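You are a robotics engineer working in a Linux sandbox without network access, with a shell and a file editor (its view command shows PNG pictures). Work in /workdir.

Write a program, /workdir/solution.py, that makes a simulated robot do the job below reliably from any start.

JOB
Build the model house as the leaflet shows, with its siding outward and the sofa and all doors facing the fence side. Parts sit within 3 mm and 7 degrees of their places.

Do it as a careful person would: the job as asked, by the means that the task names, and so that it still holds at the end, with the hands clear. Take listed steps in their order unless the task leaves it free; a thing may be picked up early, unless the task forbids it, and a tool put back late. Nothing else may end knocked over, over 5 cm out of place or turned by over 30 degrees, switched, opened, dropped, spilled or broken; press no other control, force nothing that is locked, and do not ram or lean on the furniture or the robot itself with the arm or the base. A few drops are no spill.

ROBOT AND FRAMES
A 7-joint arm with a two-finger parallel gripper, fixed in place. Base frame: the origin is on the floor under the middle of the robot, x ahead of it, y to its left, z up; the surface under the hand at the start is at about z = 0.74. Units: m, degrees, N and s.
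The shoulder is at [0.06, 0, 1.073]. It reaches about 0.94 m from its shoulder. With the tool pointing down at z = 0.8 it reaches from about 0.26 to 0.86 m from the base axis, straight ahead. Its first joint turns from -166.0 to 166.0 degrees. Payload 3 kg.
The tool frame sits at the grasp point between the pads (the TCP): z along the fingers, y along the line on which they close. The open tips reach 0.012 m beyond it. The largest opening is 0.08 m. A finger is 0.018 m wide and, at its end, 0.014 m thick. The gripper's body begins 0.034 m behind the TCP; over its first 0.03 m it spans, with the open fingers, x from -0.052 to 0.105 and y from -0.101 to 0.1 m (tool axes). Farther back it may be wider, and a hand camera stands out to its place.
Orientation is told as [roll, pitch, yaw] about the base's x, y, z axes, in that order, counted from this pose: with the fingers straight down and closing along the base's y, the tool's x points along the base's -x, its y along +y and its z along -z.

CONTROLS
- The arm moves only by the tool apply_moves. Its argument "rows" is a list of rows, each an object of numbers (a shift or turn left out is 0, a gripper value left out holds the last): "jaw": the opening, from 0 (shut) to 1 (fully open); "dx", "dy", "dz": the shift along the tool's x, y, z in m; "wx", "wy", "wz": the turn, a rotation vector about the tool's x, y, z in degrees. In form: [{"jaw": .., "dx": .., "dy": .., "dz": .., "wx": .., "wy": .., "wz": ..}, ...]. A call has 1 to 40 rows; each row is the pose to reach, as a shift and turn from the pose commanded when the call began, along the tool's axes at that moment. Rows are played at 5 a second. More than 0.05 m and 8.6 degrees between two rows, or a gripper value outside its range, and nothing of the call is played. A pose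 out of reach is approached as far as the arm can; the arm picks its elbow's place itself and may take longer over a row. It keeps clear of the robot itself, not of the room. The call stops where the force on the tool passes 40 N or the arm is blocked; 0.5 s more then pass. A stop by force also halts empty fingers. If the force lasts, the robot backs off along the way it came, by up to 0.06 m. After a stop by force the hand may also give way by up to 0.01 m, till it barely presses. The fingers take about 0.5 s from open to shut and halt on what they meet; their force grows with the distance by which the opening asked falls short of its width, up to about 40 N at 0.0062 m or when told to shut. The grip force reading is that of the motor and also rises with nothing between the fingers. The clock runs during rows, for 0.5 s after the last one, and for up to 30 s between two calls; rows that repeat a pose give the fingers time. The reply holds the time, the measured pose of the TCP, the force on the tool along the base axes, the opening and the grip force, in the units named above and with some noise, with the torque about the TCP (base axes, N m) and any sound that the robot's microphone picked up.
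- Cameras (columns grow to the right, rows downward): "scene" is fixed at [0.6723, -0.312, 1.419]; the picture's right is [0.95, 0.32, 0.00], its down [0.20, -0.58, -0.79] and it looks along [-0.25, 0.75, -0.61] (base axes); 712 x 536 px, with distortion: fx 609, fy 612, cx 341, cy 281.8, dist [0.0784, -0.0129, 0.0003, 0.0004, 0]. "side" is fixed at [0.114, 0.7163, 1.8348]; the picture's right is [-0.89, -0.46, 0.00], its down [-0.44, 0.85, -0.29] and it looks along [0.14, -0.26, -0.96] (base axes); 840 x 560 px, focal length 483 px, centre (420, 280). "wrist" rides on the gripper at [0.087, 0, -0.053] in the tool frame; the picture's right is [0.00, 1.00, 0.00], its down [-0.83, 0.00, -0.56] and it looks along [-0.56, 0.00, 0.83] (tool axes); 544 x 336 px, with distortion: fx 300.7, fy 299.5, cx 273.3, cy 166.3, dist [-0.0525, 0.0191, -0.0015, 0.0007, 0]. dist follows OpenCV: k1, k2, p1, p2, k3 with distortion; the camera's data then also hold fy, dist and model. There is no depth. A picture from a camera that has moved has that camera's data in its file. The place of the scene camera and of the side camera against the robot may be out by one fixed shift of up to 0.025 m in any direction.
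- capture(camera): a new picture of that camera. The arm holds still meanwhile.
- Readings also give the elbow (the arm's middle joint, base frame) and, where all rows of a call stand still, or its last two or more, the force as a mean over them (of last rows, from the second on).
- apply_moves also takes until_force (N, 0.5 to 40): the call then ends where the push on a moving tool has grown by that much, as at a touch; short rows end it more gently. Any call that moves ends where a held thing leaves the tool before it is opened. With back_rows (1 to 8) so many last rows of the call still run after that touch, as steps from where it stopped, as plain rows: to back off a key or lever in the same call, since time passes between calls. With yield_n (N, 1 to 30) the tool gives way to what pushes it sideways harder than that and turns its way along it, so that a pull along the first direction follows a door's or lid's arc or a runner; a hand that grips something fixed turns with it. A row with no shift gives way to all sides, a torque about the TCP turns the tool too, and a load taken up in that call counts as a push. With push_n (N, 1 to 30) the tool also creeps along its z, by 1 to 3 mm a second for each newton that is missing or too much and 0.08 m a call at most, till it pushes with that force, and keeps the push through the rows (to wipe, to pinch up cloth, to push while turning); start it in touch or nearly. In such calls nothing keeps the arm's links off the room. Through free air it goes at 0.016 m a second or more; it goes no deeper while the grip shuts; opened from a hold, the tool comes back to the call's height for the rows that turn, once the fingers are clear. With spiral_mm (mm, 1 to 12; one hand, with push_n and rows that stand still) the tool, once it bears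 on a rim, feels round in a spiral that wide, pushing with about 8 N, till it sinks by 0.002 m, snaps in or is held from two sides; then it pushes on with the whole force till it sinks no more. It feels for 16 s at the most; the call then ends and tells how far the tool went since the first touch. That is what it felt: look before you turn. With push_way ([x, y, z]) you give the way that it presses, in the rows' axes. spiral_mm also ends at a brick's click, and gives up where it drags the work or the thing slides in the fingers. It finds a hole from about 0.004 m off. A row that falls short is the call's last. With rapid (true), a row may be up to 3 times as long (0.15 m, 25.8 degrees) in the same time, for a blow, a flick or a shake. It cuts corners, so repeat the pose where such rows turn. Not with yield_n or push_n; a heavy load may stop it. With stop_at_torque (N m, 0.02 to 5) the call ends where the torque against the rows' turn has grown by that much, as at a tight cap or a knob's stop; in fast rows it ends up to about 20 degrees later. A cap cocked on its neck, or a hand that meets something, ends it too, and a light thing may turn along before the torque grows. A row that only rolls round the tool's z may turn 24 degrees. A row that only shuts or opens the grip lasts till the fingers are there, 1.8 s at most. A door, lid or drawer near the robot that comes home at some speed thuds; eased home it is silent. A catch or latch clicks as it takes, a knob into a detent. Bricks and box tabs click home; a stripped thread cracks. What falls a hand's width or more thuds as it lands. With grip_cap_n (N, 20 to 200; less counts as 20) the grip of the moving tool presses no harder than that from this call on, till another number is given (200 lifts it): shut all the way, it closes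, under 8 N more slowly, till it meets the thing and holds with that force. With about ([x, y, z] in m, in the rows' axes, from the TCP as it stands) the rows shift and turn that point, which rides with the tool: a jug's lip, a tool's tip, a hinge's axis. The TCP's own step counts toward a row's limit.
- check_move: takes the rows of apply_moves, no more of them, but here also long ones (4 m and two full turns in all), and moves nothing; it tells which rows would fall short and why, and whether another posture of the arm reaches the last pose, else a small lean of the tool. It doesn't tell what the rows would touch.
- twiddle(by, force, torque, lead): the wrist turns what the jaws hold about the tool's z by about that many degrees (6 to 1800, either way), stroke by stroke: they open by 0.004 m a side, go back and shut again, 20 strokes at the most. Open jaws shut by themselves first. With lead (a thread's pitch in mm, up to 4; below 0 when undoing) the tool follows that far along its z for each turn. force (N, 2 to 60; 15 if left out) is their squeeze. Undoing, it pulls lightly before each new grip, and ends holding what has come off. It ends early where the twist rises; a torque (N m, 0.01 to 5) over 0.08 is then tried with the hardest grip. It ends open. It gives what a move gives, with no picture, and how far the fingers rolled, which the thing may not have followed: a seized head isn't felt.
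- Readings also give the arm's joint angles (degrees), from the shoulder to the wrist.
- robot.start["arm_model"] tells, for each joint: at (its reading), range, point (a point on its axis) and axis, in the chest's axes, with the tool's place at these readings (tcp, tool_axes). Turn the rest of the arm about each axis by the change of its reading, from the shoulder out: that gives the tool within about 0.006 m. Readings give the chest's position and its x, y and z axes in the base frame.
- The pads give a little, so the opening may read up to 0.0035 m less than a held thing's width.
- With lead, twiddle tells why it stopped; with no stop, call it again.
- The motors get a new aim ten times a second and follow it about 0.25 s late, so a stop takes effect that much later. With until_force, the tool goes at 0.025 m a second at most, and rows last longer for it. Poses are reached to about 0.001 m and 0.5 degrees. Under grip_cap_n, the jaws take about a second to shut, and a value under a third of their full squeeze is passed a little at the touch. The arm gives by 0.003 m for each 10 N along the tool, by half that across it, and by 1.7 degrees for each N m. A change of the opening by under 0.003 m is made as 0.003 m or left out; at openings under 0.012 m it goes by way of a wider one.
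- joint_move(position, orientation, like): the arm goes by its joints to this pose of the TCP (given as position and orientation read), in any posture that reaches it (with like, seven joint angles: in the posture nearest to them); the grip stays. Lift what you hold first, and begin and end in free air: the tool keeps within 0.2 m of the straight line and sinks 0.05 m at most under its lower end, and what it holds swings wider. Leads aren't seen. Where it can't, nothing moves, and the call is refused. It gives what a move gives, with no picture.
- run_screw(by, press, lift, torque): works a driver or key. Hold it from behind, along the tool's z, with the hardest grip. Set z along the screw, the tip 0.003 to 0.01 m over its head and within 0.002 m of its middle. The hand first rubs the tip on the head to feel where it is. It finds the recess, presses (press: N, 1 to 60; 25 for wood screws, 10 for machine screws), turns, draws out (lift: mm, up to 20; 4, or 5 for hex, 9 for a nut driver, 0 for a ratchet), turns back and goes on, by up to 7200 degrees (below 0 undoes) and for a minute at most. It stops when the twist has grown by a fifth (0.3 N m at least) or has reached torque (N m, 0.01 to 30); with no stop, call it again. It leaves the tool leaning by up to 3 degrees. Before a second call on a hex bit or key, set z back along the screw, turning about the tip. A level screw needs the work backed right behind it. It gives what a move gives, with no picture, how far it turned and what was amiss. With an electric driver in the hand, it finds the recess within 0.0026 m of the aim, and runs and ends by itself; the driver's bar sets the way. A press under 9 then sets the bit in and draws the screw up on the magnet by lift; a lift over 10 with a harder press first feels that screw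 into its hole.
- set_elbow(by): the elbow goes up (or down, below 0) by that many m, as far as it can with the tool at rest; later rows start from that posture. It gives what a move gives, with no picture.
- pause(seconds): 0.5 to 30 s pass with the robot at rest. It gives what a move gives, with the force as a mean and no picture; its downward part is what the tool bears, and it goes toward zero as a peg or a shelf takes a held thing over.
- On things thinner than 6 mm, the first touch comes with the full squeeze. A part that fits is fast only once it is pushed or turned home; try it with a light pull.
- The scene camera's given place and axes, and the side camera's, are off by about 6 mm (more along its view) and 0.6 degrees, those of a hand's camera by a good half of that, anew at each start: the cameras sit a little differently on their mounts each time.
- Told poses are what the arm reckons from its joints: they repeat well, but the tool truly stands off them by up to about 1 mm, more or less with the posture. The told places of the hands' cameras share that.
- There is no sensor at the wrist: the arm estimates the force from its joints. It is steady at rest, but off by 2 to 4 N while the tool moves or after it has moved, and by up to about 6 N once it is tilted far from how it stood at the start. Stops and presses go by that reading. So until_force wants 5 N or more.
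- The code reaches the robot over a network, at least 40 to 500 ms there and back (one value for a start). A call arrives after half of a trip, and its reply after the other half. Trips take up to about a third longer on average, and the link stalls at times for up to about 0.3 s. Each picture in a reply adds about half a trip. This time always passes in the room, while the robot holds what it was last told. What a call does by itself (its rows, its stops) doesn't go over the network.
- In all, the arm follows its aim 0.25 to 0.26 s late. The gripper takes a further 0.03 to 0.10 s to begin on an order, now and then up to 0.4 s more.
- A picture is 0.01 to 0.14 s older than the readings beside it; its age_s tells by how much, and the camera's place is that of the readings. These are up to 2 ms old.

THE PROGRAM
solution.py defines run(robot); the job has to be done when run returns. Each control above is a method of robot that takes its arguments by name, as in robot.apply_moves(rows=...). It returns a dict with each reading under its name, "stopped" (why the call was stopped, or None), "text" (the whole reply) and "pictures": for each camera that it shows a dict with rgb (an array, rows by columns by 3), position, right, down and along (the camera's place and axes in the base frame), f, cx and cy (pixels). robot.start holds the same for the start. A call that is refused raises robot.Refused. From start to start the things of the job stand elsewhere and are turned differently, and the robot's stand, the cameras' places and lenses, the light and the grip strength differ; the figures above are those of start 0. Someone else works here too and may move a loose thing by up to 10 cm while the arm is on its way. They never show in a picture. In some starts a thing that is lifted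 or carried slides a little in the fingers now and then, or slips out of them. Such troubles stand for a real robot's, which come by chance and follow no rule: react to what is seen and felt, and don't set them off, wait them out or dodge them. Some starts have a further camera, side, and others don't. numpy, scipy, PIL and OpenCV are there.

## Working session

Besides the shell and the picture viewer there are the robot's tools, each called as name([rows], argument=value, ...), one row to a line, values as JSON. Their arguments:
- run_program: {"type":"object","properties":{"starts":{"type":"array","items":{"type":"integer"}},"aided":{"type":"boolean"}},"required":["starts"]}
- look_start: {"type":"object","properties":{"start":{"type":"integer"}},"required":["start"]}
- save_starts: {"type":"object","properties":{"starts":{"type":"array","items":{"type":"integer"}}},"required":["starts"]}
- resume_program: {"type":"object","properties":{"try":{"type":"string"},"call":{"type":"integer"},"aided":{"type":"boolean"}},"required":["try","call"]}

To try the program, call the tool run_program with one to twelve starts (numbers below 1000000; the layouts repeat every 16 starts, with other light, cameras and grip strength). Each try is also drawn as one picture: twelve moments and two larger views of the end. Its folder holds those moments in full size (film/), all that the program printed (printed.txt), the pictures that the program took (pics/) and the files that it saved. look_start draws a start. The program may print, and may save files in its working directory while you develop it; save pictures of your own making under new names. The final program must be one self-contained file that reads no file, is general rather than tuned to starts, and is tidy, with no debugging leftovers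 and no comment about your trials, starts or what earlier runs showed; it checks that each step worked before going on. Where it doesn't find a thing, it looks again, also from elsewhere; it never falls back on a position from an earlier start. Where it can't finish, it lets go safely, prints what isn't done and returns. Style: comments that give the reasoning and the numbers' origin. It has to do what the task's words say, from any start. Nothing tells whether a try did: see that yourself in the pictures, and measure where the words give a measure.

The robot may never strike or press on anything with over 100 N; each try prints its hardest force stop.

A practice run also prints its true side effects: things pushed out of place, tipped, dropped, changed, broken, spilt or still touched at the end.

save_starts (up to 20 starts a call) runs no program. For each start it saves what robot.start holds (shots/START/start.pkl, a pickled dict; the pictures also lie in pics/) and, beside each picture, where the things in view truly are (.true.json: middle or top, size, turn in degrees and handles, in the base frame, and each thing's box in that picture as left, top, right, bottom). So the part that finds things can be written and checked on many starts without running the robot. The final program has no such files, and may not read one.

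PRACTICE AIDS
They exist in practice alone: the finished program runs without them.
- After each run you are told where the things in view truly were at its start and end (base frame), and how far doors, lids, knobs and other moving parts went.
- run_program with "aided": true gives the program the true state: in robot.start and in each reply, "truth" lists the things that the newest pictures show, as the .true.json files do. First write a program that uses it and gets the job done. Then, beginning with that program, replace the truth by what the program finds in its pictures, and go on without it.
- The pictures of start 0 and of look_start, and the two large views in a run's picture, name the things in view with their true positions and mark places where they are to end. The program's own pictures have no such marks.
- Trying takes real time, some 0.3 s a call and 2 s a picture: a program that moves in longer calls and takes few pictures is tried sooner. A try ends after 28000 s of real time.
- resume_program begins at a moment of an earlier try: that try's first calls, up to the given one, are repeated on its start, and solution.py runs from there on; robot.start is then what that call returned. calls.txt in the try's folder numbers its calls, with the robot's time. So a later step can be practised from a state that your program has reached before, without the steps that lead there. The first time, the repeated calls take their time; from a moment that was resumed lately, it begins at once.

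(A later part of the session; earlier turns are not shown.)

```bash
cd /workdir && wc -l src/*.py && ls dev bak runs | head -120
```

```text
   209 src/a_geom.py
   331 src/b_kit.py
   284 src/c_view.py
   112 src/d_find.py
   218 src/d_trace.py
   211 src/e_arm.py
   297 src/f_plan.py
    79 src/g_move.py
   214 src/h_survey.py
   176 src/h_track.py
    74 src/i_a_push.py
   248 src/i_build.py
  2453 total
bak:
src_017
src_018pre
src_019
src_021
src_025

dev:
build.py
cal008.pkl
crop.py
data.py
ed.py
explib.py
geo.py
held.py
heldtest.py
hooks.py
lg.sh
lg2.sh
mc.py
mcdrag.py
mont.py
replay.py
retrace.py
show.py
st.py
why.py
x_drag.py
x_drag2.py
x_drop.py
x_exp1.py
x_exp2.py
x_finger.py
x_log.py
x_resume.py
x_survey.py

runs:
002_start3
003_start3
004_start3
005_start10
006_start10
007_start10
008_start0
008_start1
008_start10
008_start11
008_start2
008_start3
008_start4
008_start5
008_start6
008_start7
008_start8
008_start9
009_start4
010_start4
011_start10
011_start4
012_start10
012_start4
013_start4
014_start10
014_start4
015_start10
016_start10
017_start0
017_start1
017_start2
017_start3
017_start5
017_start6
017_start7
017_start9
018_start0
018_start3
018_start5
018_start6
019_start11
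019_start8
020_start12
020_start13
020_start14
020_start15
020_start17
020_start18
020_start20
020_start23
020_start24
020_start25
020_start26
020_start27
021_start17
022_start28
022_start29
022_start31
022_start34
022_start41
024_start196
024_start199
024_start200
024_start201
024_start205
025_start205
026_start205
```

```bash
cd /workdir && cat src/i_a_push.py && cat src/i_build.py
```

```text
# ---------------------------------------------------------------- pushing

# N. A touch is the least that the force reading tells; much more turns a wall in the fingers.
TOUCH, PUSH = 5, 10
SHUT = finger_points(0)
SKIM = 1.2 * MM    # the fingertips' height as they push: a fence that lies flat is 4.5 mm high
RUN_UP = 4 * MM    # and how far from the part they come down


class Pusher(Tracker):
    """Where no grasp on a fallen part is to be had, the shut fingertips push it to a better place."""

    def floors_under(self, points, name):
        """The height of whatever is at these spots, but for the named thing."""
        eye, ends = points.mean(0) + 100 * Z, points * [1, 1, 0]   # so far up that its sight lines are upright
        return eye[2] * (1 - cast(eye, ends, [*self.others(name), self.top])[0])

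    def slides(self, part, room):
        """The free, straight ways along which a part can slide; first those that leave most grasps."""
        points, corners = apply(raised(part.at, 2 * MM), skin_of(part.shape)), apply(part.at, part.shape.hull)
        touching, out = room.gap(points, 1.5 * MM) - 0.5 * MM, []
        side = min(part.at[:3, :3].T, key=lambda axis: abs(axis[2])) * [1, 1, 0]
        for far, angle in itertools.product((0.02, 0.04, 0.07, 0.1, 0.14), range(0, 360, 15)):
            way = far * unit(apply(turn(Z, angle), side))
            # It has to end on one level, with some to spare. Off the base or the rack it comes down on the table.
            floors = self.floors_under(way + corners + 0.2 * (corners - corners.mean(0)), part.name)
            if (floors.max() < max(floors.min(), self.table) + 2 * MM and floors.min() > self.table - 2 * MM
                    and all(room.gap(points + share * way, 1.5 * MM) > touching for share in np.linspace(0, 1, 15))):
                end = part.moved(pose(way + (floors.max() - corners[:, 2].min()) * Z) @ part.at)
                # Pushed square on a side, it keeps its course best.
                out.append((Stand(end, room).freedom() / (1 + far / 0.2 + abs(wrap(angle, 90)) / 30), way))
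        return [way for merit, way in sorted(out, key=lambda pair: -pair[0]) if merit > 0]

    def has_room(self, room, tools):
        """Whether the hand can skim along these poses, and come down to the first."""
        tools = [raised(tool, 2 * MM) for tool in tools] + [raised(tools[0], 0.03)]
        return room.passes(tools, HAND_CORNERS, 8 * MM) and room.passes(tools, SHUT, 3 * MM)

    def plan_push(self, part):
        """The tool's first and last pose. It is as upright, and as square to the way, as there is room for."""
        room, skin = self.room(part.name), apply(part.at, skin_of(part.shape))
        foot, tools = np.r_[apply(part.at, part.shape.middle)[:2], skin[:, 2].min() + SKIM], []
        leans = [(0, 0)] + [apply(turn(Z, a), lean * X)[:2] for lean in (12, 24, 32, 40) for a in range(0, 360, 45)]
        for lean, twist in itertools.product(leans, range(-90, 226, 15)):
            tool = with_stance(foot, (twist, *lean))
            tips = apply(tool, SHUT)
            tips = tips[tips[:, 2] < tips[:, 2].min() + 3 * MM]
            tool = pose(foot - np.r_[tips[:, :2].mean(0), tips[:, 2].min()]) @ tool
            if self.has_room(room, [tool]):
                tools.append((np.linalg.norm(lean), tool))
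        for way in self.slides(part, room)[:40]:
            frame = inv(turn(Z, np.degrees(np.arctan2(way[1], way[0]))))
            ranked = sorted(tools, key=lambda pair: pair[0] + 2 * abs(wrap(yaw_of(frame @ pair[1]), 90)))
            for _, tool in ranked[:80]:
                tips = apply(frame @ tool, SHUT)
                gaps = apply(frame, skin[::3])[:, None] - tips[tips[:, 2] < skin[:, 2].max()]
                behind = gaps[(np.abs(gaps[..., 1]) < RUN_UP), 0].min()
                first, last = pose((behind - RUN_UP) * unit(way)) @ tool, pose(behind * unit(way) + way) @ tool
                if self.has_room(room, [between(first, last, share) for share in np.linspace(0, 1, 12)]):
                    return first, last
        raise Trouble("there is no way to take it to its place")

    def push_clear(self, part):
        if self.carriers[part.name]:
            raise Trouble("it is out of reach")
        first, last = self.plan_push(part)
        self.travel(raised(first, 0.03), 0)
        self.arm.go([raised(first, -SKIM - 2 * MM)], row=3 * MM, until_force=TOUCH)
        start = raised(self.arm.aim, SKIM)
        self.arm.go([start])
        self.arm.go([pose((last - first)[:3, 3]) @ start], row=4.5 * MM, until_force=PUSH)
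        self.follow(part.moved(pose((self.arm.aim - start)[:3, 3]) @ part.at))
        self.lose(part.name)
        self.arm.go([raised(pose(-RUN_UP * unit((last - first)[:3, 3])) @ self.arm.aim, height) for height in (0, STANDOFF)])
# ---------------------------------------------------------------- building

SOFT_GRIP, FULL_GRIP = 20, 200
EASY = 5   # the cost of a carry that no detour could better by much


class Builder(Pusher):
    """Takes the parts to their places."""

    def __init__(self, robot):
        super().__init__(robot)
        self.done = []
        self.leg = None          # the carry that is under way
        self.target = None       # and the Place where it was to end
        self.just_found = None   # a part that was seen from all sides a moment ago

    def build(self):
        for step in STEPS:
            # A mishap may have knocked other parts, and after the garage the house is closed.
            if self.insist(step) > 1 or step.name in ("garage", STEPS[-1].name):
                self.mend()

    def insist(self, step):
        """Does a step; tells how many tries that took."""
        for tries in range(1, 9):
            try:
                self.recover(step)
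                self.do(step)
                self.done.append(step)
                return tries
            except Trouble as trouble:
                print(f"{step.name}: {trouble}")
        raise Trouble(f"the {step.name} couldn't be built in")

    def mend(self):
        """Looks at the work from all sides, and does those steps again whose parts don't sit."""
        views = self.look_round(self.things["base"].at[:3, 3] + 0.03 * Z, 0.33, 58)
        self.see_stand(views, "base")
        for step in [step for step in STEPS if step in self.done]:
            name = self.used[step.name]
            if self.open_to(views, name) and not self.seen_at(views, name, step.place):
                self.done.remove(step)
                self.lose(name)
                self.insist(step)

    def recover(self, step):
        """Gets back to empty fingers and a known pose for every part."""
        if self.held and self.arm.gripping:
            self.put_aside()
        if self.held:
            self.lost[self.held.name], self.held = self.held.moved(self.arm.at @ self.held.at, False), None
        for name in list(self.lost):
            self.find_again(name, step.place)
            self.just_found = name

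    def do(self, step):
        names = [b.name for b in self.things.values() if b.shape is step.shape and b.name not in self.used.values()]
        for _ in range(6):
            parts = [self.things[name] for name in ([self.used[step.name]] if step.name in self.used else names)]
            if self.sits(parts[0], step.place):
                return self.put(parts[0].moved(self.goal(step.place)), self.used[step.place.carrier])
            routes = [route for route in (self.route(part, step.place) for part in parts) if route]
            if not routes:
                self.push_clear(min(parts, key=lambda part: np.linalg.norm(part.at[:3, 3] - SHOULDER)))
                raise Trouble("it had to be pushed clear first")
            _, self.leg, self.target = min(routes, key=lambda route: route[0])
            self.used[step.name] = self.leg.start.name
            self.take(self.leg)
            self.set_down(self.target)
        raise Trouble("it doesn't get nearer to its place")

    def free_spots(self, room, count=3):
        """The roomiest spots of the table within easy reach, well apart (mm, in its frame)."""
        spots = np.array([(x, y, 0) for x in range(-500, 501, 25) for y in range(-270, 151, 25)], float)
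        points = apply(self.top.at, spots * MM)
        reach = np.linalg.norm((points - SHOULDER)[:, :2], axis=1)
        # A round part may roll, so the table's edge counts like an obstacle.
        inside = np.minimum((TABLE_TOP.high - np.abs(spots * MM))[:, :2].min(1), 0.15)
        merit = np.array([room.gap(point[None], most) for point, most in zip(points, inside)])
        merit -= 0.25 * np.abs(reach - 0.5)
        for _ in range(count):
            best = spots[merit.argmax()]
            merit[np.linalg.norm(spots - best, axis=1) < 120] = -np.inf
            yield best

    def parks(self, part):
        """Places where a part can be set down, to be taken another way."""
        long = (part.shape.high - part.shape.low)[0]
        out = [slot for slot, room in self.slots if part.shape not in LOOSE.values() and long <= room
               and all(apart(self.goal(slot), body.at)[0] > 0.02 for body in self.things.values())]
        for spot, rest in itertools.product(self.free_spots(self.room(part.name, -1)), rests_of(part.shape)):
            upright = rest[0][2, 2] > 0.999
            yaws = range(0, max(part.shape.period, 1) if upright else 360, 45)
            out += [Place(None, (*spot, yaw), 0, rest=rest) for yaw in yaws]
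        return out

    def route(self, part, home):
        """The cheapest way home as (cost, first Leg, the Place where that ends), or None."""
        room, stands = self.room(part.name), {}

        def stand(at):
            if at.tobytes() not in stands:
                stands[at.tobytes()] = Stand(part.moved(at), room)
            return stands[at.tobytes()]

        start, end = self.stand_of(part), stand(self.goal(home))
        leg = start.carry_to(end)
        if leg and leg.cost < EASY:
            return leg.cost, leg, home
        parks = self.parks(part)
        stops = [(stand(self.goal(place)), stand(self.spot(place) @ place.settled)) for place in parks]
        way = cheapest_way([(start, start), (end, end), *stops], np.array([0, 0] + [place.cost for place in parks]))
        return way and (*way[:2], [None, home, *parks][way[2]])

    def hold_at(self, place):
        """The Hold with which the part in the fingers can be left at a Place, or None."""
        return Stand(self.held.moved(self.goal(place), False), self.room()).hold(self.leg.index, False)

    def put_aside(self):
        """Sets the part down again; on the bare table, if it didn't go into the rack."""
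        holds = [(self.hold_at(place), place) for place in self.parks(self.held)
                 if not place.carrier or place.carrier != self.target.carrier]
        holds = [(hold.cost + place.cost, place) for hold, place in holds if hold]
        if not holds:
            raise Trouble("there is no place to put it down")
        self.set_down(min(holds, key=lambda pair: pair[0])[1])

    def take(self, leg):
        name, grasp = leg.start.name, leg.grasp
        grip = leg.take.like @ grasp.tool
        views = self.side_view(name, leg.start.at @ grip)
        self.travel(raised(backed(leg.start.at @ grip), STANDOFF - BACK), leg.take.opening)
        found = self.see_part(views + [self.arm.look()], name)
        if found.merit > LIKELY:
            self.follow(found.body)
        elif name != self.just_found:
            self.lose(name)
            raise Trouble("it isn't where it was")
        self.just_found, tool = None, self.things[name].at @ grip
        self.arm.go([raised(backed(tool), 0.75 * STANDOFF - BACK)])
        if self.arm.go([backed(tool), tool], row=0.005, until_force=PUSH):
            self.arm.learn()
        elif apart(self.arm.at, tool)[0] < 2 * MM:   # the fingertips have come down beside a flat part
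            self.arm.go([raised(self.arm.at, 1 * MM)])
        else:
            self.give_up(name, leg.take.opening, "the fingers met something")
        # Closing centres the part between the pads and squares it; along the pads it stays put.
        off = step_of(inv(self.arm.at) @ tool) * [1, 0, 1, 0, 1, 0]
        # Pads that wedge a part against what it stands on press hard, so the full squeeze comes in the air.
        self.arm.grip(0, grip_cap_n=SOFT_GRIP)
        if not -4.5 * MM < self.arm.width - grasp.width < 1.5 * MM:
            self.give_up(name, leg.take.opening, "the jaws didn't close on it")
        self.held = Body(name, self.things.pop(name).shape, from_step(off) @ inv(grasp.tool), held=True)
        self.arm.gripping, start = True, self.arm.aim
        self.arm.play([raised(start, h * MM) for h in (1, 3, 6)])
        self.arm.play([raised(start, h * MM) for h in (10, 18, 30, 45)], 0,
                      grip_cap_n=FULL_GRIP if grasp.area > 40 else SOFT_GRIP)

    def let_go(self, opening):
        self.arm.grip(opening)
        out = backed(self.arm.aim)
        self.arm.play([between(self.arm.aim, out, share) for share in (0.12, 0.32, 0.6, 1)]
                      + [raised(out, share * (STANDOFF - BACK)) for share in (0.6, 1)])

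    def give_up(self, name, opening, reason):
        self.lose(name)
        self.let_go(opening)
        raise Trouble(reason)

    def set_down(self, place):
        """Takes the part in the fingers to a Place, feels it in and lets go."""
        def tool_for(offset):
            return self.spot(place) @ offset @ place.rest @ hold.like @ inv(self.held.at)

        def miss():
            return (self.arm.at @ self.held.at @ inv(hold.like) - self.goal(place))[:3, 3]

        def height():
            return miss()[2]

        def look(blocked):
            view = self.arm.look()
            self.see_held(view, blocked)
            if place.carrier:
                self.see_carrier([view], self.used[place.carrier])

        self.target, hold, inside = place, None, place.entry - 1.5 * MM
        for tries in range(6):
            if not hold or np.linalg.norm(miss()[:2]) > 0.025 or height() > place.lead_in[0][2, 3] + 0.045:
                hold = self.hold_at(place)
                if not hold:
                    raise Trouble("the hand has no room at its place")
                self.travel(raised(tool_for(place.lead_in[0]), 0.02))
                look(blocked=False)
                continue
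            # A part that got as far as the rim only has to come up a little for the next try.
            way = place.lead_in if height() > place.entry + 5 * MM else [shift(z=place.entry + 8 * MM), place.lead_in[-1]]
            self.arm.go([tool_for(way[0])], row=0.008)
            if self.arm.go([tool_for(p) for p in way[1:]], row=3 * MM, until_force=TOUCH):
                self.arm.learn()
                self.arm.go([tool_for(shift(z=-2.5 * MM))], row=1.2 * MM, until_force=TOUCH)
            if height() > place.seat:
                look(blocked=True)
            if max(place.seat, inside) < height() < place.entry + 3 * MM and np.linalg.norm(miss()[:2]) < 1.2 * MM:
                self.arm.feel_down(PUSH, 3 * MM)
                look(blocked=True)
            if place.seat < height() < inside:
                self.arm.go([raised(self.arm.aim, -height() - 2.5 * MM)], row=1.2 * MM, until_force=PUSH)
            # One that is in but twice goes no deeper may sit lower in the fingers; the last look tells.
            if height() < place.seat or (tries > 1 and height() < inside):
                return self.leave(place, hold)
        raise Trouble("it doesn't go in")

    def leave(self, place, hold):
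        name, carrier = self.held.name, self.used.get(place.carrier)
        self.put(self.held.moved(self.goal(place) @ hold.like, False), carrier)
        self.held = None
        self.let_go(hold.opening)
        views = [self.arm.look()] + self.side_view(name, self.arm.aim)
        if carrier:
            self.see_carrier(views, carrier)
        if not self.seen_at(views, name, place):
            self.lose(name)
            raise Trouble("it doesn't seem to sit right")

    def finish(self):
        """Leaves nothing in the fingers and the hand well clear."""
        arm = self.arm
        with contextlib.suppress(Trouble):
            if self.held and arm.gripping:
                self.put_aside()
        with contextlib.suppress(Trouble):
            if self.held and arm.gripping:   # with no place for it, it goes straight down till it touches
                arm.go([raised(arm.aim, self.table - arm.aim[2, 3])], row=4 * MM, until_force=TOUCH)
                self.let_go(min(arm.width + 6 * MM, FULL_OPENING))
        with contextlib.suppress(Trouble):
            arm.go([raised(arm.aim, max(0, self.table + 0.25 - arm.aim[2, 3]))])


def run(robot):
    builder = Builder(robot)
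    try:
        builder.survey()
        builder.build()
    except Trouble as trouble:
        print(f"Stopped: {trouble}. Not done:", ", ".join(step.name for step in STEPS if step not in builder.done))
    finally:
        builder.finish()
```

```bash
cd /workdir && cat src/a_geom.py src/b_kit.py
```

```text
import contextlib
import functools
import itertools

import cv2
import numpy as np
from scipy import ndimage
from scipy.sparse.csgraph import dijkstra
from scipy.spatial import ConvexHull, cKDTree
from scipy.spatial.transform import Rotation

MM = 1e-3
X, Y, Z = np.eye(3)


# ---------------------------------------------------------------- poses
# A pose is a 4 x 4 matrix; lengths are in m and angles in degrees.

def pose(p=(0, 0, 0), rot=np.eye(3)):
    out = np.eye(4)
    out[:3, :3], out[:3, 3] = rot, p
    return out


def shift(x=0.0, y=0.0, z=0.0):
    return pose((x, y, z))


def turn(axis, degrees):
    return pose(rot=cv2.Rodrigues(unit(axis) * np.radians(degrees))[0])


def flat(x, y, z, yaw):
    return shift(x, y, z) @ turn(Z, yaw)


def inv(a):
    return pose(-a[:3, :3].T @ a[:3, 3], a[:3, :3].T)


def apply(a, points):
    return np.asarray(points, float) @ a[:3, :3].T + a[:3, 3]


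def unit(v):
    v = np.asarray(v, float)
    return v / np.maximum(np.linalg.norm(v, axis=-1, keepdims=True), 1e-12)


def yaw_of(a):
    return np.degrees(np.arctan2(a[1, 0], a[0, 0]))


def wrap(degrees, period=360.0):
    return (degrees + period / 2) % period - period / 2


def step_of(a):
    """A pose as six numbers: its shift and its rotation vector (radians)."""
    return np.r_[a[:3, 3], Rotation.from_matrix(a[:3, :3]).as_rotvec()]


def from_step(six):
    return pose(six[:3], cv2.Rodrigues(np.array(six[3:], float))[0])


def apart(a, b):
    """Distance and angle between two poses."""
    six = step_of(inv(a) @ b)
    return np.linalg.norm(six[:3]), np.degrees(np.linalg.norm(six[3:]))


def raised(a, height):
    return shift(z=height) @ a


# The six ways in which a box can lie, and all 24 in which it can stand square to the axes.
SIDES_UP = [np.eye(4), turn(X, 90), turn(X, -90), turn(Y, 90), turn(Y, -90), turn(X, 180)]
SQUARE_TURNS = np.array([(turn(Z, a) @ side)[:3, :3] for side in SIDES_UP for a in range(0, 360, 90)])


# ---------------------------------------------------------------- shapes

def box(x, y, z):
    """The corners of a box; a single number is a width about zero."""
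    spans = [(-s / 2, s / 2) if np.isscalar(s) else s for s in (x, y, z)]
    return np.array(list(itertools.product(*spans)), float)


def rect(cx, cy, wide, deep, z):
    return np.array([(cx + i * wide / 2, cy + j * deep / 2, z)
                     for i, j in ((-1, -1), (1, -1), (1, 1), (-1, 1))])


def circle(cx, cy, diameter, z, n=32):
    a = np.arange(n) * 2 * np.pi / n
    return np.c_[cx + diameter / 2 * np.cos(a), cy + diameter / 2 * np.sin(a), np.full(n, z)]


def drum(diameter, z0, z1, n=32):
    return np.r_[circle(0, 0, diameter, z0, n), circle(0, 0, diameter, z1, n)]


def facets(corners):
    """The hull of some points and the distinct planes (n, d) that bound it."""
    hull = ConvexHull(corners)
    _, first, which = np.unique(np.round(hull.equations, 5) + 0.0, axis=0,
                                return_index=True, return_inverse=True)
    return hull, hull.equations[first], which.ravel()


def outside(planes, points):
    """How far points are outside a convex solid; a lower bound that is exact over its faces."""
    return (planes[:, :3] @ points.T + planes[:, 3:]).max(0)


class Shape:
    """What a thing looks like and what room it takes, given in mm.

    It is made of convex solids, which hide things and collide, of edges, which
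    are looked for in pictures, and of spots whose paint is known.
    """
    EDGE_STEP = 1.0
    halo = 0.5 * MM   # how much larger it counts where it may hide another thing
    paints = ()       # none for a thing whose paint isn't known all over

    def __init__(self):
        self.solids, self.corners, self._lines, self._spots = [], [], [], []

    def line(self, a, b, n1, n2=None, bevel=0.0, rim_only=False):
        """An edge between faces with these normals; rim_only: seen as an outline alone."""
        self._lines.append((np.array(a, float), np.array(b, float), unit(n1),
                            unit(n1 if n2 is None else n2), bevel, rim_only))

    def loop(self, points, normal):
        for a, b in zip(points, np.roll(points, -1, axis=0)):
            self.line(a, b, normal)

    def spots(self, points, normal, paint):
        self._spots += [(p, normal, paint) for p in np.reshape(points, (-1, 3))]

    def solid(self, corners, paint=None, bevel=0.0, edges=True, step=5.0):
        """edges: True, False, or a test of an edge's two ends."""
        corners = np.asarray(corners, float)
        hull, planes, which = facets(corners)
        self.solids.append(planes * [1, 1, 1, MM])
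        self.corners.append(corners[hull.vertices] * MM)
        for i, beside in enumerate(hull.neighbors if edges else ()):
            for k, j in enumerate(beside):
                if which[i] < which[j]:
                    a, b = corners[np.delete(hull.simplices[i], k)]
                    n1, n2 = planes[which[i], :3], planes[which[j], :3]
                    if edges is True or edges(a, b):
                        self.line(a, b, n1, n2, bevel, rim_only=n1 @ n2 > 0.9)
        for i, plane in enumerate(planes if paint else ()):
            face = corners[np.unique(hull.simplices[which == i])]
            area = sum(np.linalg.norm(np.cross(*(t[1:] - t[0]))) / 2
                       for t in corners[hull.simplices[which == i]])
            count = int(np.clip(round(area / step ** 2), 1, 40))
            mix = np.random.default_rng(i).dirichlet(np.full(len(face), 0.6), count)
            self.spots(0.75 * mix @ face + 0.25 * face.mean(0), plane[:3], paint)
        return self

    def finish(self):
        """Turns the edges into samples, each on the axis of its edge's rounding."""
        rows = []
        for index, (a, b, n1, n2, bevel, rim_only) in enumerate(self._lines):
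            length = np.linalg.norm(b - a)
            n = max(1, int(round(length / self.EDGE_STEP)))
            inward = -bevel * (n1 + n2) / (1 + n1 @ n2)
            for s in (np.arange(n) + 0.5) / n:
                rows.append(np.r_[(a + s * (b - a) + inward) * MM, (b - a) / length, n1, n2,
                                  bevel * MM, rim_only, index])
        rows = np.reshape(rows, (-1, 15))
        self.points, self.along, self.n1, self.n2 = np.split(rows[:, :12], 4, axis=1)
        self.bevel, self.rim_only, self.line_of = rows[:, 12], rows[:, 13] > 0, rows[:, 14].astype(int)
        self.sharp = self.points + (self.n1 + self.n2) * (
            self.bevel / (1 + (self.n1 * self.n2).sum(1)))[:, None]
        # Golden-ratio ranks: any leading share of them is spread evenly along an edge.
        self.rank = np.arange(len(rows)) * 0.6180339887 % 1
        self.spot_points = np.reshape([s[0] for s in self._spots], (-1, 3)) * MM
        self.spot_normals = np.reshape([s[1] for s in self._spots], (-1, 3)).astype(float)
        self.spot_paints = np.array([s[2] for s in self._spots])
        self.paint_map = self.spot_points, self.spot_paints
        every = np.concatenate(self.corners)
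        self.hull = every[ConvexHull(every).vertices]
        self.low, self.high = every.min(0), every.max(0)
        self.middle = (self.low + self.high) / 2
        self.radius = np.linalg.norm(every - self.middle, axis=1).max()
        return self

    def first_hit(self, eye, points, grow=0.0):
        """What share of each sight line from the eye to a point is free of the solids (own frame)."""
        share, rays = np.ones(len(points)), points - eye
        reach = np.clip(rays @ (self.middle - eye) / (rays * rays).sum(1), 0, 1)
        near = np.flatnonzero(np.linalg.norm(eye + reach[:, None] * rays - self.middle, axis=1)
                              < self.radius + abs(grow))
        for planes in self.solids if len(near) else ():
            start = planes[:, :3] @ eye + planes[:, 3] - grow
            rate = planes[:, :3] @ rays[near].T
            at = -start[:, None] / np.where(np.abs(rate) < 1e-12, 1e-12, rate)
            enter = np.maximum(np.where(rate < 0, at, 0).max(0), 0)
            leave = np.where(rate >= 0, at, 1).min(0)
            share[near] = np.minimum(share[near], np.where(enter < leave, enter, 1))
        return share

    def clearance(self, points):
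        """How far points (own frame) are outside all the solids."""
        return np.min([outside(planes, points) for planes in self.solids], axis=0)
# ---------------------------------------------------------------- the kit
# All sizes are in mm, measured once on close pictures of the parts. A part's frame has z up,
# its origin in the middle of the face it rests on when built in, and its front (siding, door,
# seat) toward -y. The base's origin is the middle of its lawn, with the fence side toward -y.

HOUSE_X, HOUSE_Y = -75.0, 35.0
WALL_HIGH, TAB_DEEP = 62.0, 8.0


def above(z):
    return lambda a, b: max(a[2], b[2]) > z + 0.01


def on_front(s, y, cx, wide, z0, z1, paint=None):
    """A painted rectangle on a face that looks toward -y."""
    s.loop(np.array([(cx - wide / 2, y, z0), (cx + wide / 2, y, z0),
                     (cx + wide / 2, y, z1), (cx - wide / 2, y, z1)]), -Y)
    if paint:
        s.spots([(cx + i * wide, y, z0 + k * (z1 - z0))
                 for i in (-0.25, 0, 0.25) for k in (0.25, 0.5, 0.75)], -Y, paint)


def lawn_map():
    """The base's paints every 5 mm: fine enough to tell a fallen wall from the wooden floors."""
    points = np.array(list(itertools.product(range(-165, 166, 5), range(-105, 106, 5), (0, -10))), float)
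    paints = np.where(points[:, 2] < 0, "wood", "green")
    for paint, middle, size, is_round in [
            ("grey", (HOUSE_X, -59), (16, 92), False), ("grey", (40, -47), (44, 116), False),
            ("grey", (124, 52), 64, True), ("wood", (124, 52), 51, True),
            ("wood", (HOUSE_X, HOUSE_Y), (133, 96), False),
            ("wood", (40, 45), (49, 67), False), ("wood", (124, -45), (23, 29), False)]:
        paints[np.linalg.norm((points[:, :2] - middle) / size, 2 if is_round else np.inf, axis=1) <= 0.5] = paint
    return points * MM, paints


def make_base():
    s = Shape().solid(box(330, 210, (-20, 0)), edges=lambda a, b: min(a[2], b[2]) > -1)
    hx, hy = HOUSE_X, HOUSE_Y
    for opening in [(hx, hy - 45, 95.8, 6.7), (hx, hy + 45, 95.8, 6.7),
                    (hx - 63, hy, 6.7, 72.8), (hx + 63, hy, 6.7, 72.8),
                    (-122, -88, 51.2, 5.7), (-28, -88, 51.2, 5.7),
                    (40, 45, 49.2, 67.2), (124, -45, 23.2, 29.2), (-93, 43, 45.2, 21.2)]:
        s.loop(rect(*opening, 0), Z)
    for ring in [(124, 52, 51.2), (124, 52, 64.3), (-41, 49, 19.2)]:
        s.loop(circle(*ring, 0, 48), Z)
    for x, y in ((hx - 8, -14), (hx + 8, -14), (18, 11), (62, 11)):   # path and driveway
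        s.line((x, -105, 0), (x, y, 0), Z)
    s.spots([(x, y, 0) for x in (-155, -110, -40, 5, 80, 155) for y in (-70, -40)], Z, "green")
    s.spots([(x, y, 0) for x in (-155, 5, 80) for y in (10, 50, 95)], Z, "green")
    s.spots([(x, y, 0) for x in (-120, -95, -70, -45) for y in (10, 68)], Z, "wood")
    s.spots([(40, y, 0) for y in (-85, -55, -25, -5)], Z, "grey")
    s.spots([(40, 30, 0), (40, 60, 0), (124, 52, 0), (124, -45, 0)], Z, "wood")   # the recesses' floors
    s.finish().paint_map = lawn_map()
    return s


def make_table():
    """Its origin is the middle of its top, with the robot toward -y."""
    s = Shape().solid(box(1200, 700, (-25, 0)), bevel=2, edges=lambda a, b: min(a[2], b[2]) > -1)
    s.spots([(x, -330, 0) for x in range(-550, 551, 100)], Z, "table")
    s.spots([(x, y, 0) for x in (-580, 580) for y in range(-300, 100, 100)], Z, "table")
    return s.finish()


def make_surroundings():
    """In the table's frame: the wall with its brochure rack, the water cooler and the dispenser."""
    s = Shape()
    for x, y in (((-900, 900), (290, 500)), ((-900, -620), (-150, 290)), ((650, 900), (150, 290))):
        s.solid(box(x, y, (0, 1000)), edges=False)
    return s.finish()


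RACK_WALL_SLOTS = [(0, y) for y in (-67.5, -22.5, 22.5, 67.5)]
RACK_FENCE_SLOTS = [(x, 135.5) for x in (-45, 45)]


def make_rack(loaded=False):
    """Its origin lies on its top, midway between the two middle wall slots."""
    s = Shape().solid(box(176, (-89, 157), (-18, 0)), edges=above(-18))
    s.spots([(x, y, 0) for x in (-80, -68, 68, 80) for y in range(-80, 100, 30)], Z, "slate")
    s.spots([(x, y, 0) for x in (-70, -25, 25, 70) for y in (110, 150)], Z, "slate")
    for x, y in () if loaded else RACK_FENCE_SLOTS:
        s.loop(rect(x, y, 51.2, 5.7, 0), Z)
    for (_, y), side in itertools.product(() if loaded else RACK_WALL_SLOTS, (-3.35, 3.35)):
        s.line((-36, y + side, 0), (36, y + side, 0), Z)
    for _, y in RACK_WALL_SLOTS if loaded else ():
        s.solid(box(96, (y - 3, y + 3), (0, WALL_HIGH)), edges=lambda a, b: a[0] != b[0] and a[2] > 0)
        s.spots([(x, y, WALL_HIGH) for x in range(-42, 43, 12)], Z, "wood")
    return s.finish()


def make_leaflet():
    """A board that leans back from its foot, with all the room under it counted as solid."""
    lean = turn(X, 60)
    face = apply(lean, rect(0, 155, 424, 310, 0)) + 2 * Z
    s = Shape().solid(np.r_[face, face * [1, 1, 0], rect(0, 90, 424, 180, 0)], edges=False)
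    s.loop(face, lean[:3, 2])
    s.loop(apply(lean, rect(102, 45.5, 108, 69, 0)) + 2 * Z, lean[:3, 2])   # the view from above
    printed = {"green": [(60, 27), (90, 27), (132, 20), (150, 40), (-62, 38), (-85, 22)],
               "red": [(60, 48), (60, 68), (90, 48), (90, 68), (-120, 72), (-105, 68)],
               "paper": [(x, y) for x in (-185, -25, 25, 185) for y in (25, 60)]}
    for paint, places in printed.items():
        s.spots(apply(lean, [(x, y, 0) for x, y in places]) + 2 * Z, lean[:3, 2], paint)
    return s.finish()


def make_wall(long, windows, door=False, peg=False):
    s = Shape().solid(box(long, 6, (0, WALL_HIGH)))
    s.solid(box(long - 24, 6, (-TAB_DEEP, 0)), edges=False)
    for x in windows:
        on_front(s, -3, x, 22.5, 22.5, 47.5, "glass")
    if door:
        on_front(s, -3, 0, 19, 0, 45, "door")
    if peg:
        s.solid(drum(5, WALL_HIGH, WALL_HIGH + 7.5, 12), edges=False)
    along = np.linspace(-long / 2 + 5, long / 2 - 5, 9)
    s.spots([(x, -3, z) for x in along for z in (52, 57)], -Y, "yellow")
    s.spots([(x, -3, z) for x in along[[0, 1, 2, 6, 7, 8]] for z in (8, 15)], -Y, "yellow")
    s.spots([(x, 3, z) for x in along for z in (15, 35, 55)], Y, "wood")
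    s.spots([(x, 0, WALL_HIGH) for x in along], Z, "wood")
    for side in (-1, 1):
        s.spots([(side * long / 2, 0, z) for z in (10, 25, 40, 55)], side * X, "wood")
    return s.finish()


def make_fence():
    s = Shape().solid(box(76, 4.5, (0, 5)), "white", bevel=0.4)
    for x in range(-35, 36, 10):
        s.solid(box((x - 3, x + 3), 4.5, (5, 28)), "white", bevel=0.6, edges=above(5), step=8)
    s.solid(box(70, 3, (16, 20)), edges=False)
    s.solid(box(50, 4.5, (-TAB_DEEP, 0)), edges=False)
    return s.finish()


def make_sofa():
    s = Shape().solid(box(44, 20, (0, 14)), "blue", bevel=2,
                      edges=lambda a, b: min(a[2], b[2]) < 1 or max(a[1], b[1]) < 0)
    s.solid(box(43.6, (4, 10), (14, 26)), "blue", bevel=2, edges=above(14))
    for x in ((-21.8, -17), (17, 21.8)):
        s.solid(box(x, (-10, 4), (14, 20)), "blue", bevel=1.5,
                edges=lambda a, b: max(a[2], b[2]) > 15 and min(a[1], b[1]) < 0)
    return s.finish()


def make_heater():
    s = Shape().solid(np.r_[drum(18, 0, 39), circle(0, 0, 16.5, 41), circle(0, 0, 13, 42)], edges=False)
    for a, b in zip(circle(0, 0, 18, 0), np.roll(circle(0, 0, 18, 0), 1, axis=0)):
        out = unit(a + b)
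        s.line(a, b, out, -Z, bevel=1, rim_only=True)
        s.line(a + 42 * Z, b + 42 * Z, out, Z, bevel=3.5, rim_only=True)
        s.line(a + Z, a + 39 * Z, out, apply(turn(Z, 360 / 32), out), rim_only=True)
    for z in (10, 20, 30):
        for p in circle(0, 0, 18, z, 8):
            s.spots(p, unit(p * [1, 1, 0]), "steel")
    s.spots(circle(0, 0, 11, 42, 6), Z, "steel")
    return s.solid(drum(6, 42, 47, 16), edges=above(42)).finish()


def make_attic():
    s = Shape().solid(box(140, 100, (0, 8)), "wood", step=12)
    s.solid(box(50, 12, (8, 26)), "wood", bevel=0.8, step=8)
    for x in (-63, 63):
        s.loop(circle(x, 0, 6.6, 8, 16), Z)
    return s.finish()


ROOF_RIDGE, ROOF_EAVE = 44.0, 1.3
CHIMNEY_X = 52.0


def make_house_roof():
    def slope(y):
        return ROOF_RIDGE - abs(y) * (ROOF_RIDGE - ROOF_EAVE) / 56

    ends = [(x, y, slope(y)) for x in (-75, 75) for y in (-56, 0, 56)]
    s = Shape().solid(np.r_[rect(0, 0, 150, 112, 0), ends], "red", step=12,
                      edges=lambda a, b: a[1] != 0 or b[1] != 0)
    s.solid(box((-43, 27), 12, (slope(6), 56)), "red", bevel=1.2, edges=above(slope(6)), step=8)
    half = 7.6
    for side in (-1, 1):
        normal = (0, side * (ROOF_RIDGE - ROOF_EAVE), 56)
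        rim = [(CHIMNEY_X + i * half, side * j * half, slope(j * half))
               for i, j in ((-1, 0), (-1, 1), (1, 1), (1, 0))]
        for a, b in zip(rim, rim[1:]):
            s.line(a, b, normal)
    return s.finish()


def make_chimney():
    s = Shape().solid(box(14, 14, (0, 39)), "brick", bevel=0.5, edges=lambda a, b: min(a[2], b[2]) < 1)
    return s.solid(box(17, 17, (39, 43)), "dark", bevel=0.5).finish()


def make_garage():
    s = Shape().solid(box(48, 66, (0, 44)))
    s.loop(rect(0, 0, 38, 56, 44), Z)
    on_front(s, -33, 0, 38, 4, 36, "grey")
    for side in (-1, 1):
        s.spots([(side * 24, y, z) for y in (-24, -8, 8, 24) for z in (10, 22, 34)], side * X, "yellow")
        s.spots([(side * 21.5, y, 44) for y in (-24, -8, 8, 24)], Z, "yellow")
        s.spots([(x, side * 30.5, 44) for x in (-15, 0, 15)], Z, "yellow")
    s.spots([(x, 33, z) for x in (-10, 0, 10) for z in (12, 20, 28)], Y, "yellow")
    s.spots([(x, y, 44) for x in (-10, 10) for y in (-18, 0, 18)], Z, "yellow")
    return s.finish()


def make_garage_roof():
    s = Shape().solid(box(54, 72, (0, 9)), "dark", bevel=0.5, step=10)
    s.loop(rect(0, 0, 37, 55, -8), -Z)
    s.spots([(x, y, -8) for x in range(-14, 15, 7) for y in range(-24, 25, 8)], -Z, "wood")
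    return s.solid(box(37, 55, (-8, 0)), edges=False).finish()


def make_pool():
    s = Shape().solid(drum(50, 0, 20, 48))
    s.loop(circle(0, 0, 45, 20, 48), Z)
    s.spots(np.r_[circle(0, 0, 34, 20, 12), circle(0, 0, 16, 20, 6)], Z, "water")
    s.spots(circle(0, 0, 34, 0, 6), -Z, "white")
    for p in circle(0, 0, 50, 10, 8):
        s.spots(p, unit(p * [1, 1, 0]), "white")
    return s.finish()


def make_doghouse():
    ridge = [(0, -14, 30), (0, 14, 30)]
    s = Shape().solid(np.r_[box(22, 28, (0, 20)), ridge], bevel=0.6)
    s.spots([(x, -14, z) for x in (-3, 0, 3) for z in (6, 9, 12)], -Y, "hole")
    s.spots([(x, 14, z) for x in (-3, 0, 3) for z in (6, 9, 12)], Y, "orange")
    for side in (-1, 1):
        s.spots([(side * 11, y, z) for y in (-9, 0, 9) for z in (6, 14)], side * X, "orange")
        s.spots([(side * x, y, 30 - x * 10 / 11) for x in (3, 7) for y in (-9, 0, 9)],
                unit((side * 10, 0, 11)), "orange")
    return s.finish()


def make_finger(side):
    """In the tool's axes, with its pad's face at y = 0."""
    s, mirror = Shape(), np.array([1, side, 1])
    s.solid(box(18, (0, 14.6), (-5, 12)) * mirror, edges=False)
    s.solid(np.r_[box(18, (9, 16), (-5, -4)), box(21, (17, 27), (-34, -19))] * mirror, edges=False)
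    s.line(mirror * (9, 9.35, -3), mirror * (9, 9.35, 7), X)      # dark pad against white finger
    s.line(mirror * (9, 1, 10.15), mirror * (9, 8, 10.15), X)     # the pad's tip, rounded off
    s.line(mirror * (7, 8.55, -5.1), mirror * (-7, 8.55, -5.1), -Z)   # the pad's back
    s.halo = 2 * MM
    return s.finish()


def kind(shape, paints, period, grips=()):
    """Tells a shape what a search for it and a grasp on it have to know.

    paints: what to look for; period: the turn about z after which it is the same (0: round);
    grips: boxes with the axes along which the jaws may close on them.
    """
    shape.paints, shape.period, shape.grips = paints, period, grips
    shape.likes = [turn(Z, a) for a in np.arange(0, 360, period or 15)]
    return shape


def wall_kind(long, windows, **features):
    return kind(make_wall(long, windows, **features), ("yellow", "wood"), 360,
                [(box(long, 6, (0, WALL_HIGH)), "y"), (box(long - 24, 6, (-TAB_DEEP, WALL_HIGH)), "z")])


BASE = kind(make_base(), ("green",), 360)
RACK, FULL_RACK = kind(make_rack(), ("slate",), 360), kind(make_rack(loaded=True), ("slate",), 360)
TABLE_TOP = kind(make_table(), ("table",), 360)
LEAFLET, SURROUNDINGS = make_leaflet(), make_surroundings()
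LOOSE = {   # the large and plain ones first: each one found narrows the search for the rest
    "house roof": kind(make_house_roof(), ("red",), 360, [(box((-43, 27), 12, (40, 56)), "y")]),
    "attic floor": kind(make_attic(), ("wood",), 180, [(box(50, 12, (8, 26)), "xy")]),
    "garage": kind(make_garage(), ("yellow",), 360, [(box(48, 66, (0, 44)), "xy")]),
    "garage roof": kind(make_garage_roof(), ("dark",), 180, [(box(54, 72, (0, 9)), "xy")]),
    "pool": kind(make_pool(), ("water",), 0, [(box(6, 50, (0, 20)), "y")]),
    "sofa": kind(make_sofa(), ("blue",), 360, [(box(44, 20, (0, 19)), "x"), (box(44, 20, (0, 17)), "y")]),
    "doghouse": kind(make_doghouse(), ("orange",), 360, [(box(22, 28, (0, 20)), "x"), (box(20, 28, (0, 24)), "y")]),
    "chimney": kind(make_chimney(), ("brick", "dark"), 90,
                    [(box(17, 17, (39, 43)), "y"), (box(14, 14, (0, 39)), "y"), (box(14, 14, (0, 43)), "z")]),
    "heater": kind(make_heater(), ("steel",), 0, [(box(6, 18, (0, 39)), "y"), (box(6, 6, (0, 47)), "z")]),
}
WALLS = {"end wall": wall_kind(96, [0], peg=True), "door wall": wall_kind(119, [-37, 37], door=True),
         "window wall": wall_kind(119, [-37, 0, 37])}
FENCE = kind(make_fence(), ("white",), 180, [(box(76, 4.5, (0, 28)), "xy"), (box(50, 4.5, (-TAB_DEEP, 28)), "z")])
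KINDS = {**LOOSE, **WALLS, "fence": FENCE}


class Place:
    """Where a part is to go (mm, degrees), in the frame of what carries it.

    entry: how far above its place the part is when it starts to fit in.
    lead_in: the way down to there, as (shift along the part, height, tilt).
    rest: the pose in which it is let go at that spot, the one it settles in, and how unwelcome
    that is as a stop on the way.
    """

    def __init__(self, carrier, at, entry, lead_in=(), rest=(np.eye(4), np.eye(4), 1.5)):
        self.carrier, self.entry = carrier, entry * MM
        self.rest, self.settled, self.cost = rest
        self.seat = max(2 * MM, 0.3 * self.entry) if entry else 12 * MM   # from here it drops home by itself
        self.at = flat(*np.multiply(at[:3], MM), at[3])
        self.lead_in = [shift(x * MM, 0, z * MM) @ turn(Y, tilt)
                        for x, z, tilt in [*(lead_in or [(0, entry + 12, 0)]), (0, entry + 3, 0)]]


class Step:
    def __init__(self, name, part, *place):
        self.name, self.shape, self.place = name, KINDS[part], Place(*place)


# A long wall has only 0.5 mm a side between the end walls, but these can lean outward a little.
# So one corner dips in first and pushes its end wall aside, which makes room for the other.
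BETWEEN_WALLS = [(-2.5, WALL_HIGH + 14, 4), (-2.5, WALL_HIGH, 4), (2, WALL_HIGH, 4), (2, WALL_HIGH - 5, 0),
                 (0, WALL_HIGH - 9, 0)]

# The leaflet's steps 2 to 8. Within a step the lower part comes first, to leave the hand room.
STEPS = [
    Step("sofa", "sofa", "base", (-93, 43, -5, 0), 5),
    Step("heater", "heater", "base", (-41, 49, -7, 0), 7),
    Step("left wall", "end wall", "base", (HOUSE_X - 63, HOUSE_Y, 0, -90), TAB_DEEP),
    Step("right wall", "end wall", "base", (HOUSE_X + 63, HOUSE_Y, 0, 90), TAB_DEEP),
    Step("door wall", "door wall", "base", (HOUSE_X, HOUSE_Y - 45, 0, 0), TAB_DEEP, BETWEEN_WALLS),
    Step("window wall", "window wall", "base", (HOUSE_X, HOUSE_Y + 45, 0, 180), TAB_DEEP, BETWEEN_WALLS),
    Step("garage", "garage", "base", (40, 45, -5, 0), 5),
    Step("attic floor", "attic floor", "base", (HOUSE_X, HOUSE_Y, WALL_HIGH, 0), 7.5),
    Step("garage roof", "garage roof", "garage", (0, 0, 44, 0), 8),
    Step("house roof", "house roof", "attic floor", (0, 0, 8, 0), 18),
    Step("pool", "pool", "base", (124, 52, -5, 0), 5),
    Step("doghouse", "doghouse", "base", (124, -45, -5, 0), 5),
    Step("chimney", "chimney", "house roof", (CHIMNEY_X, 0, 26, 0), 18),
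    Step("right fence", "fence", "base", (-28, -88, 0, 0), TAB_DEEP),
    Step("left fence", "fence", "base", (-122, -88, 0, 0), TAB_DEEP),
]
```

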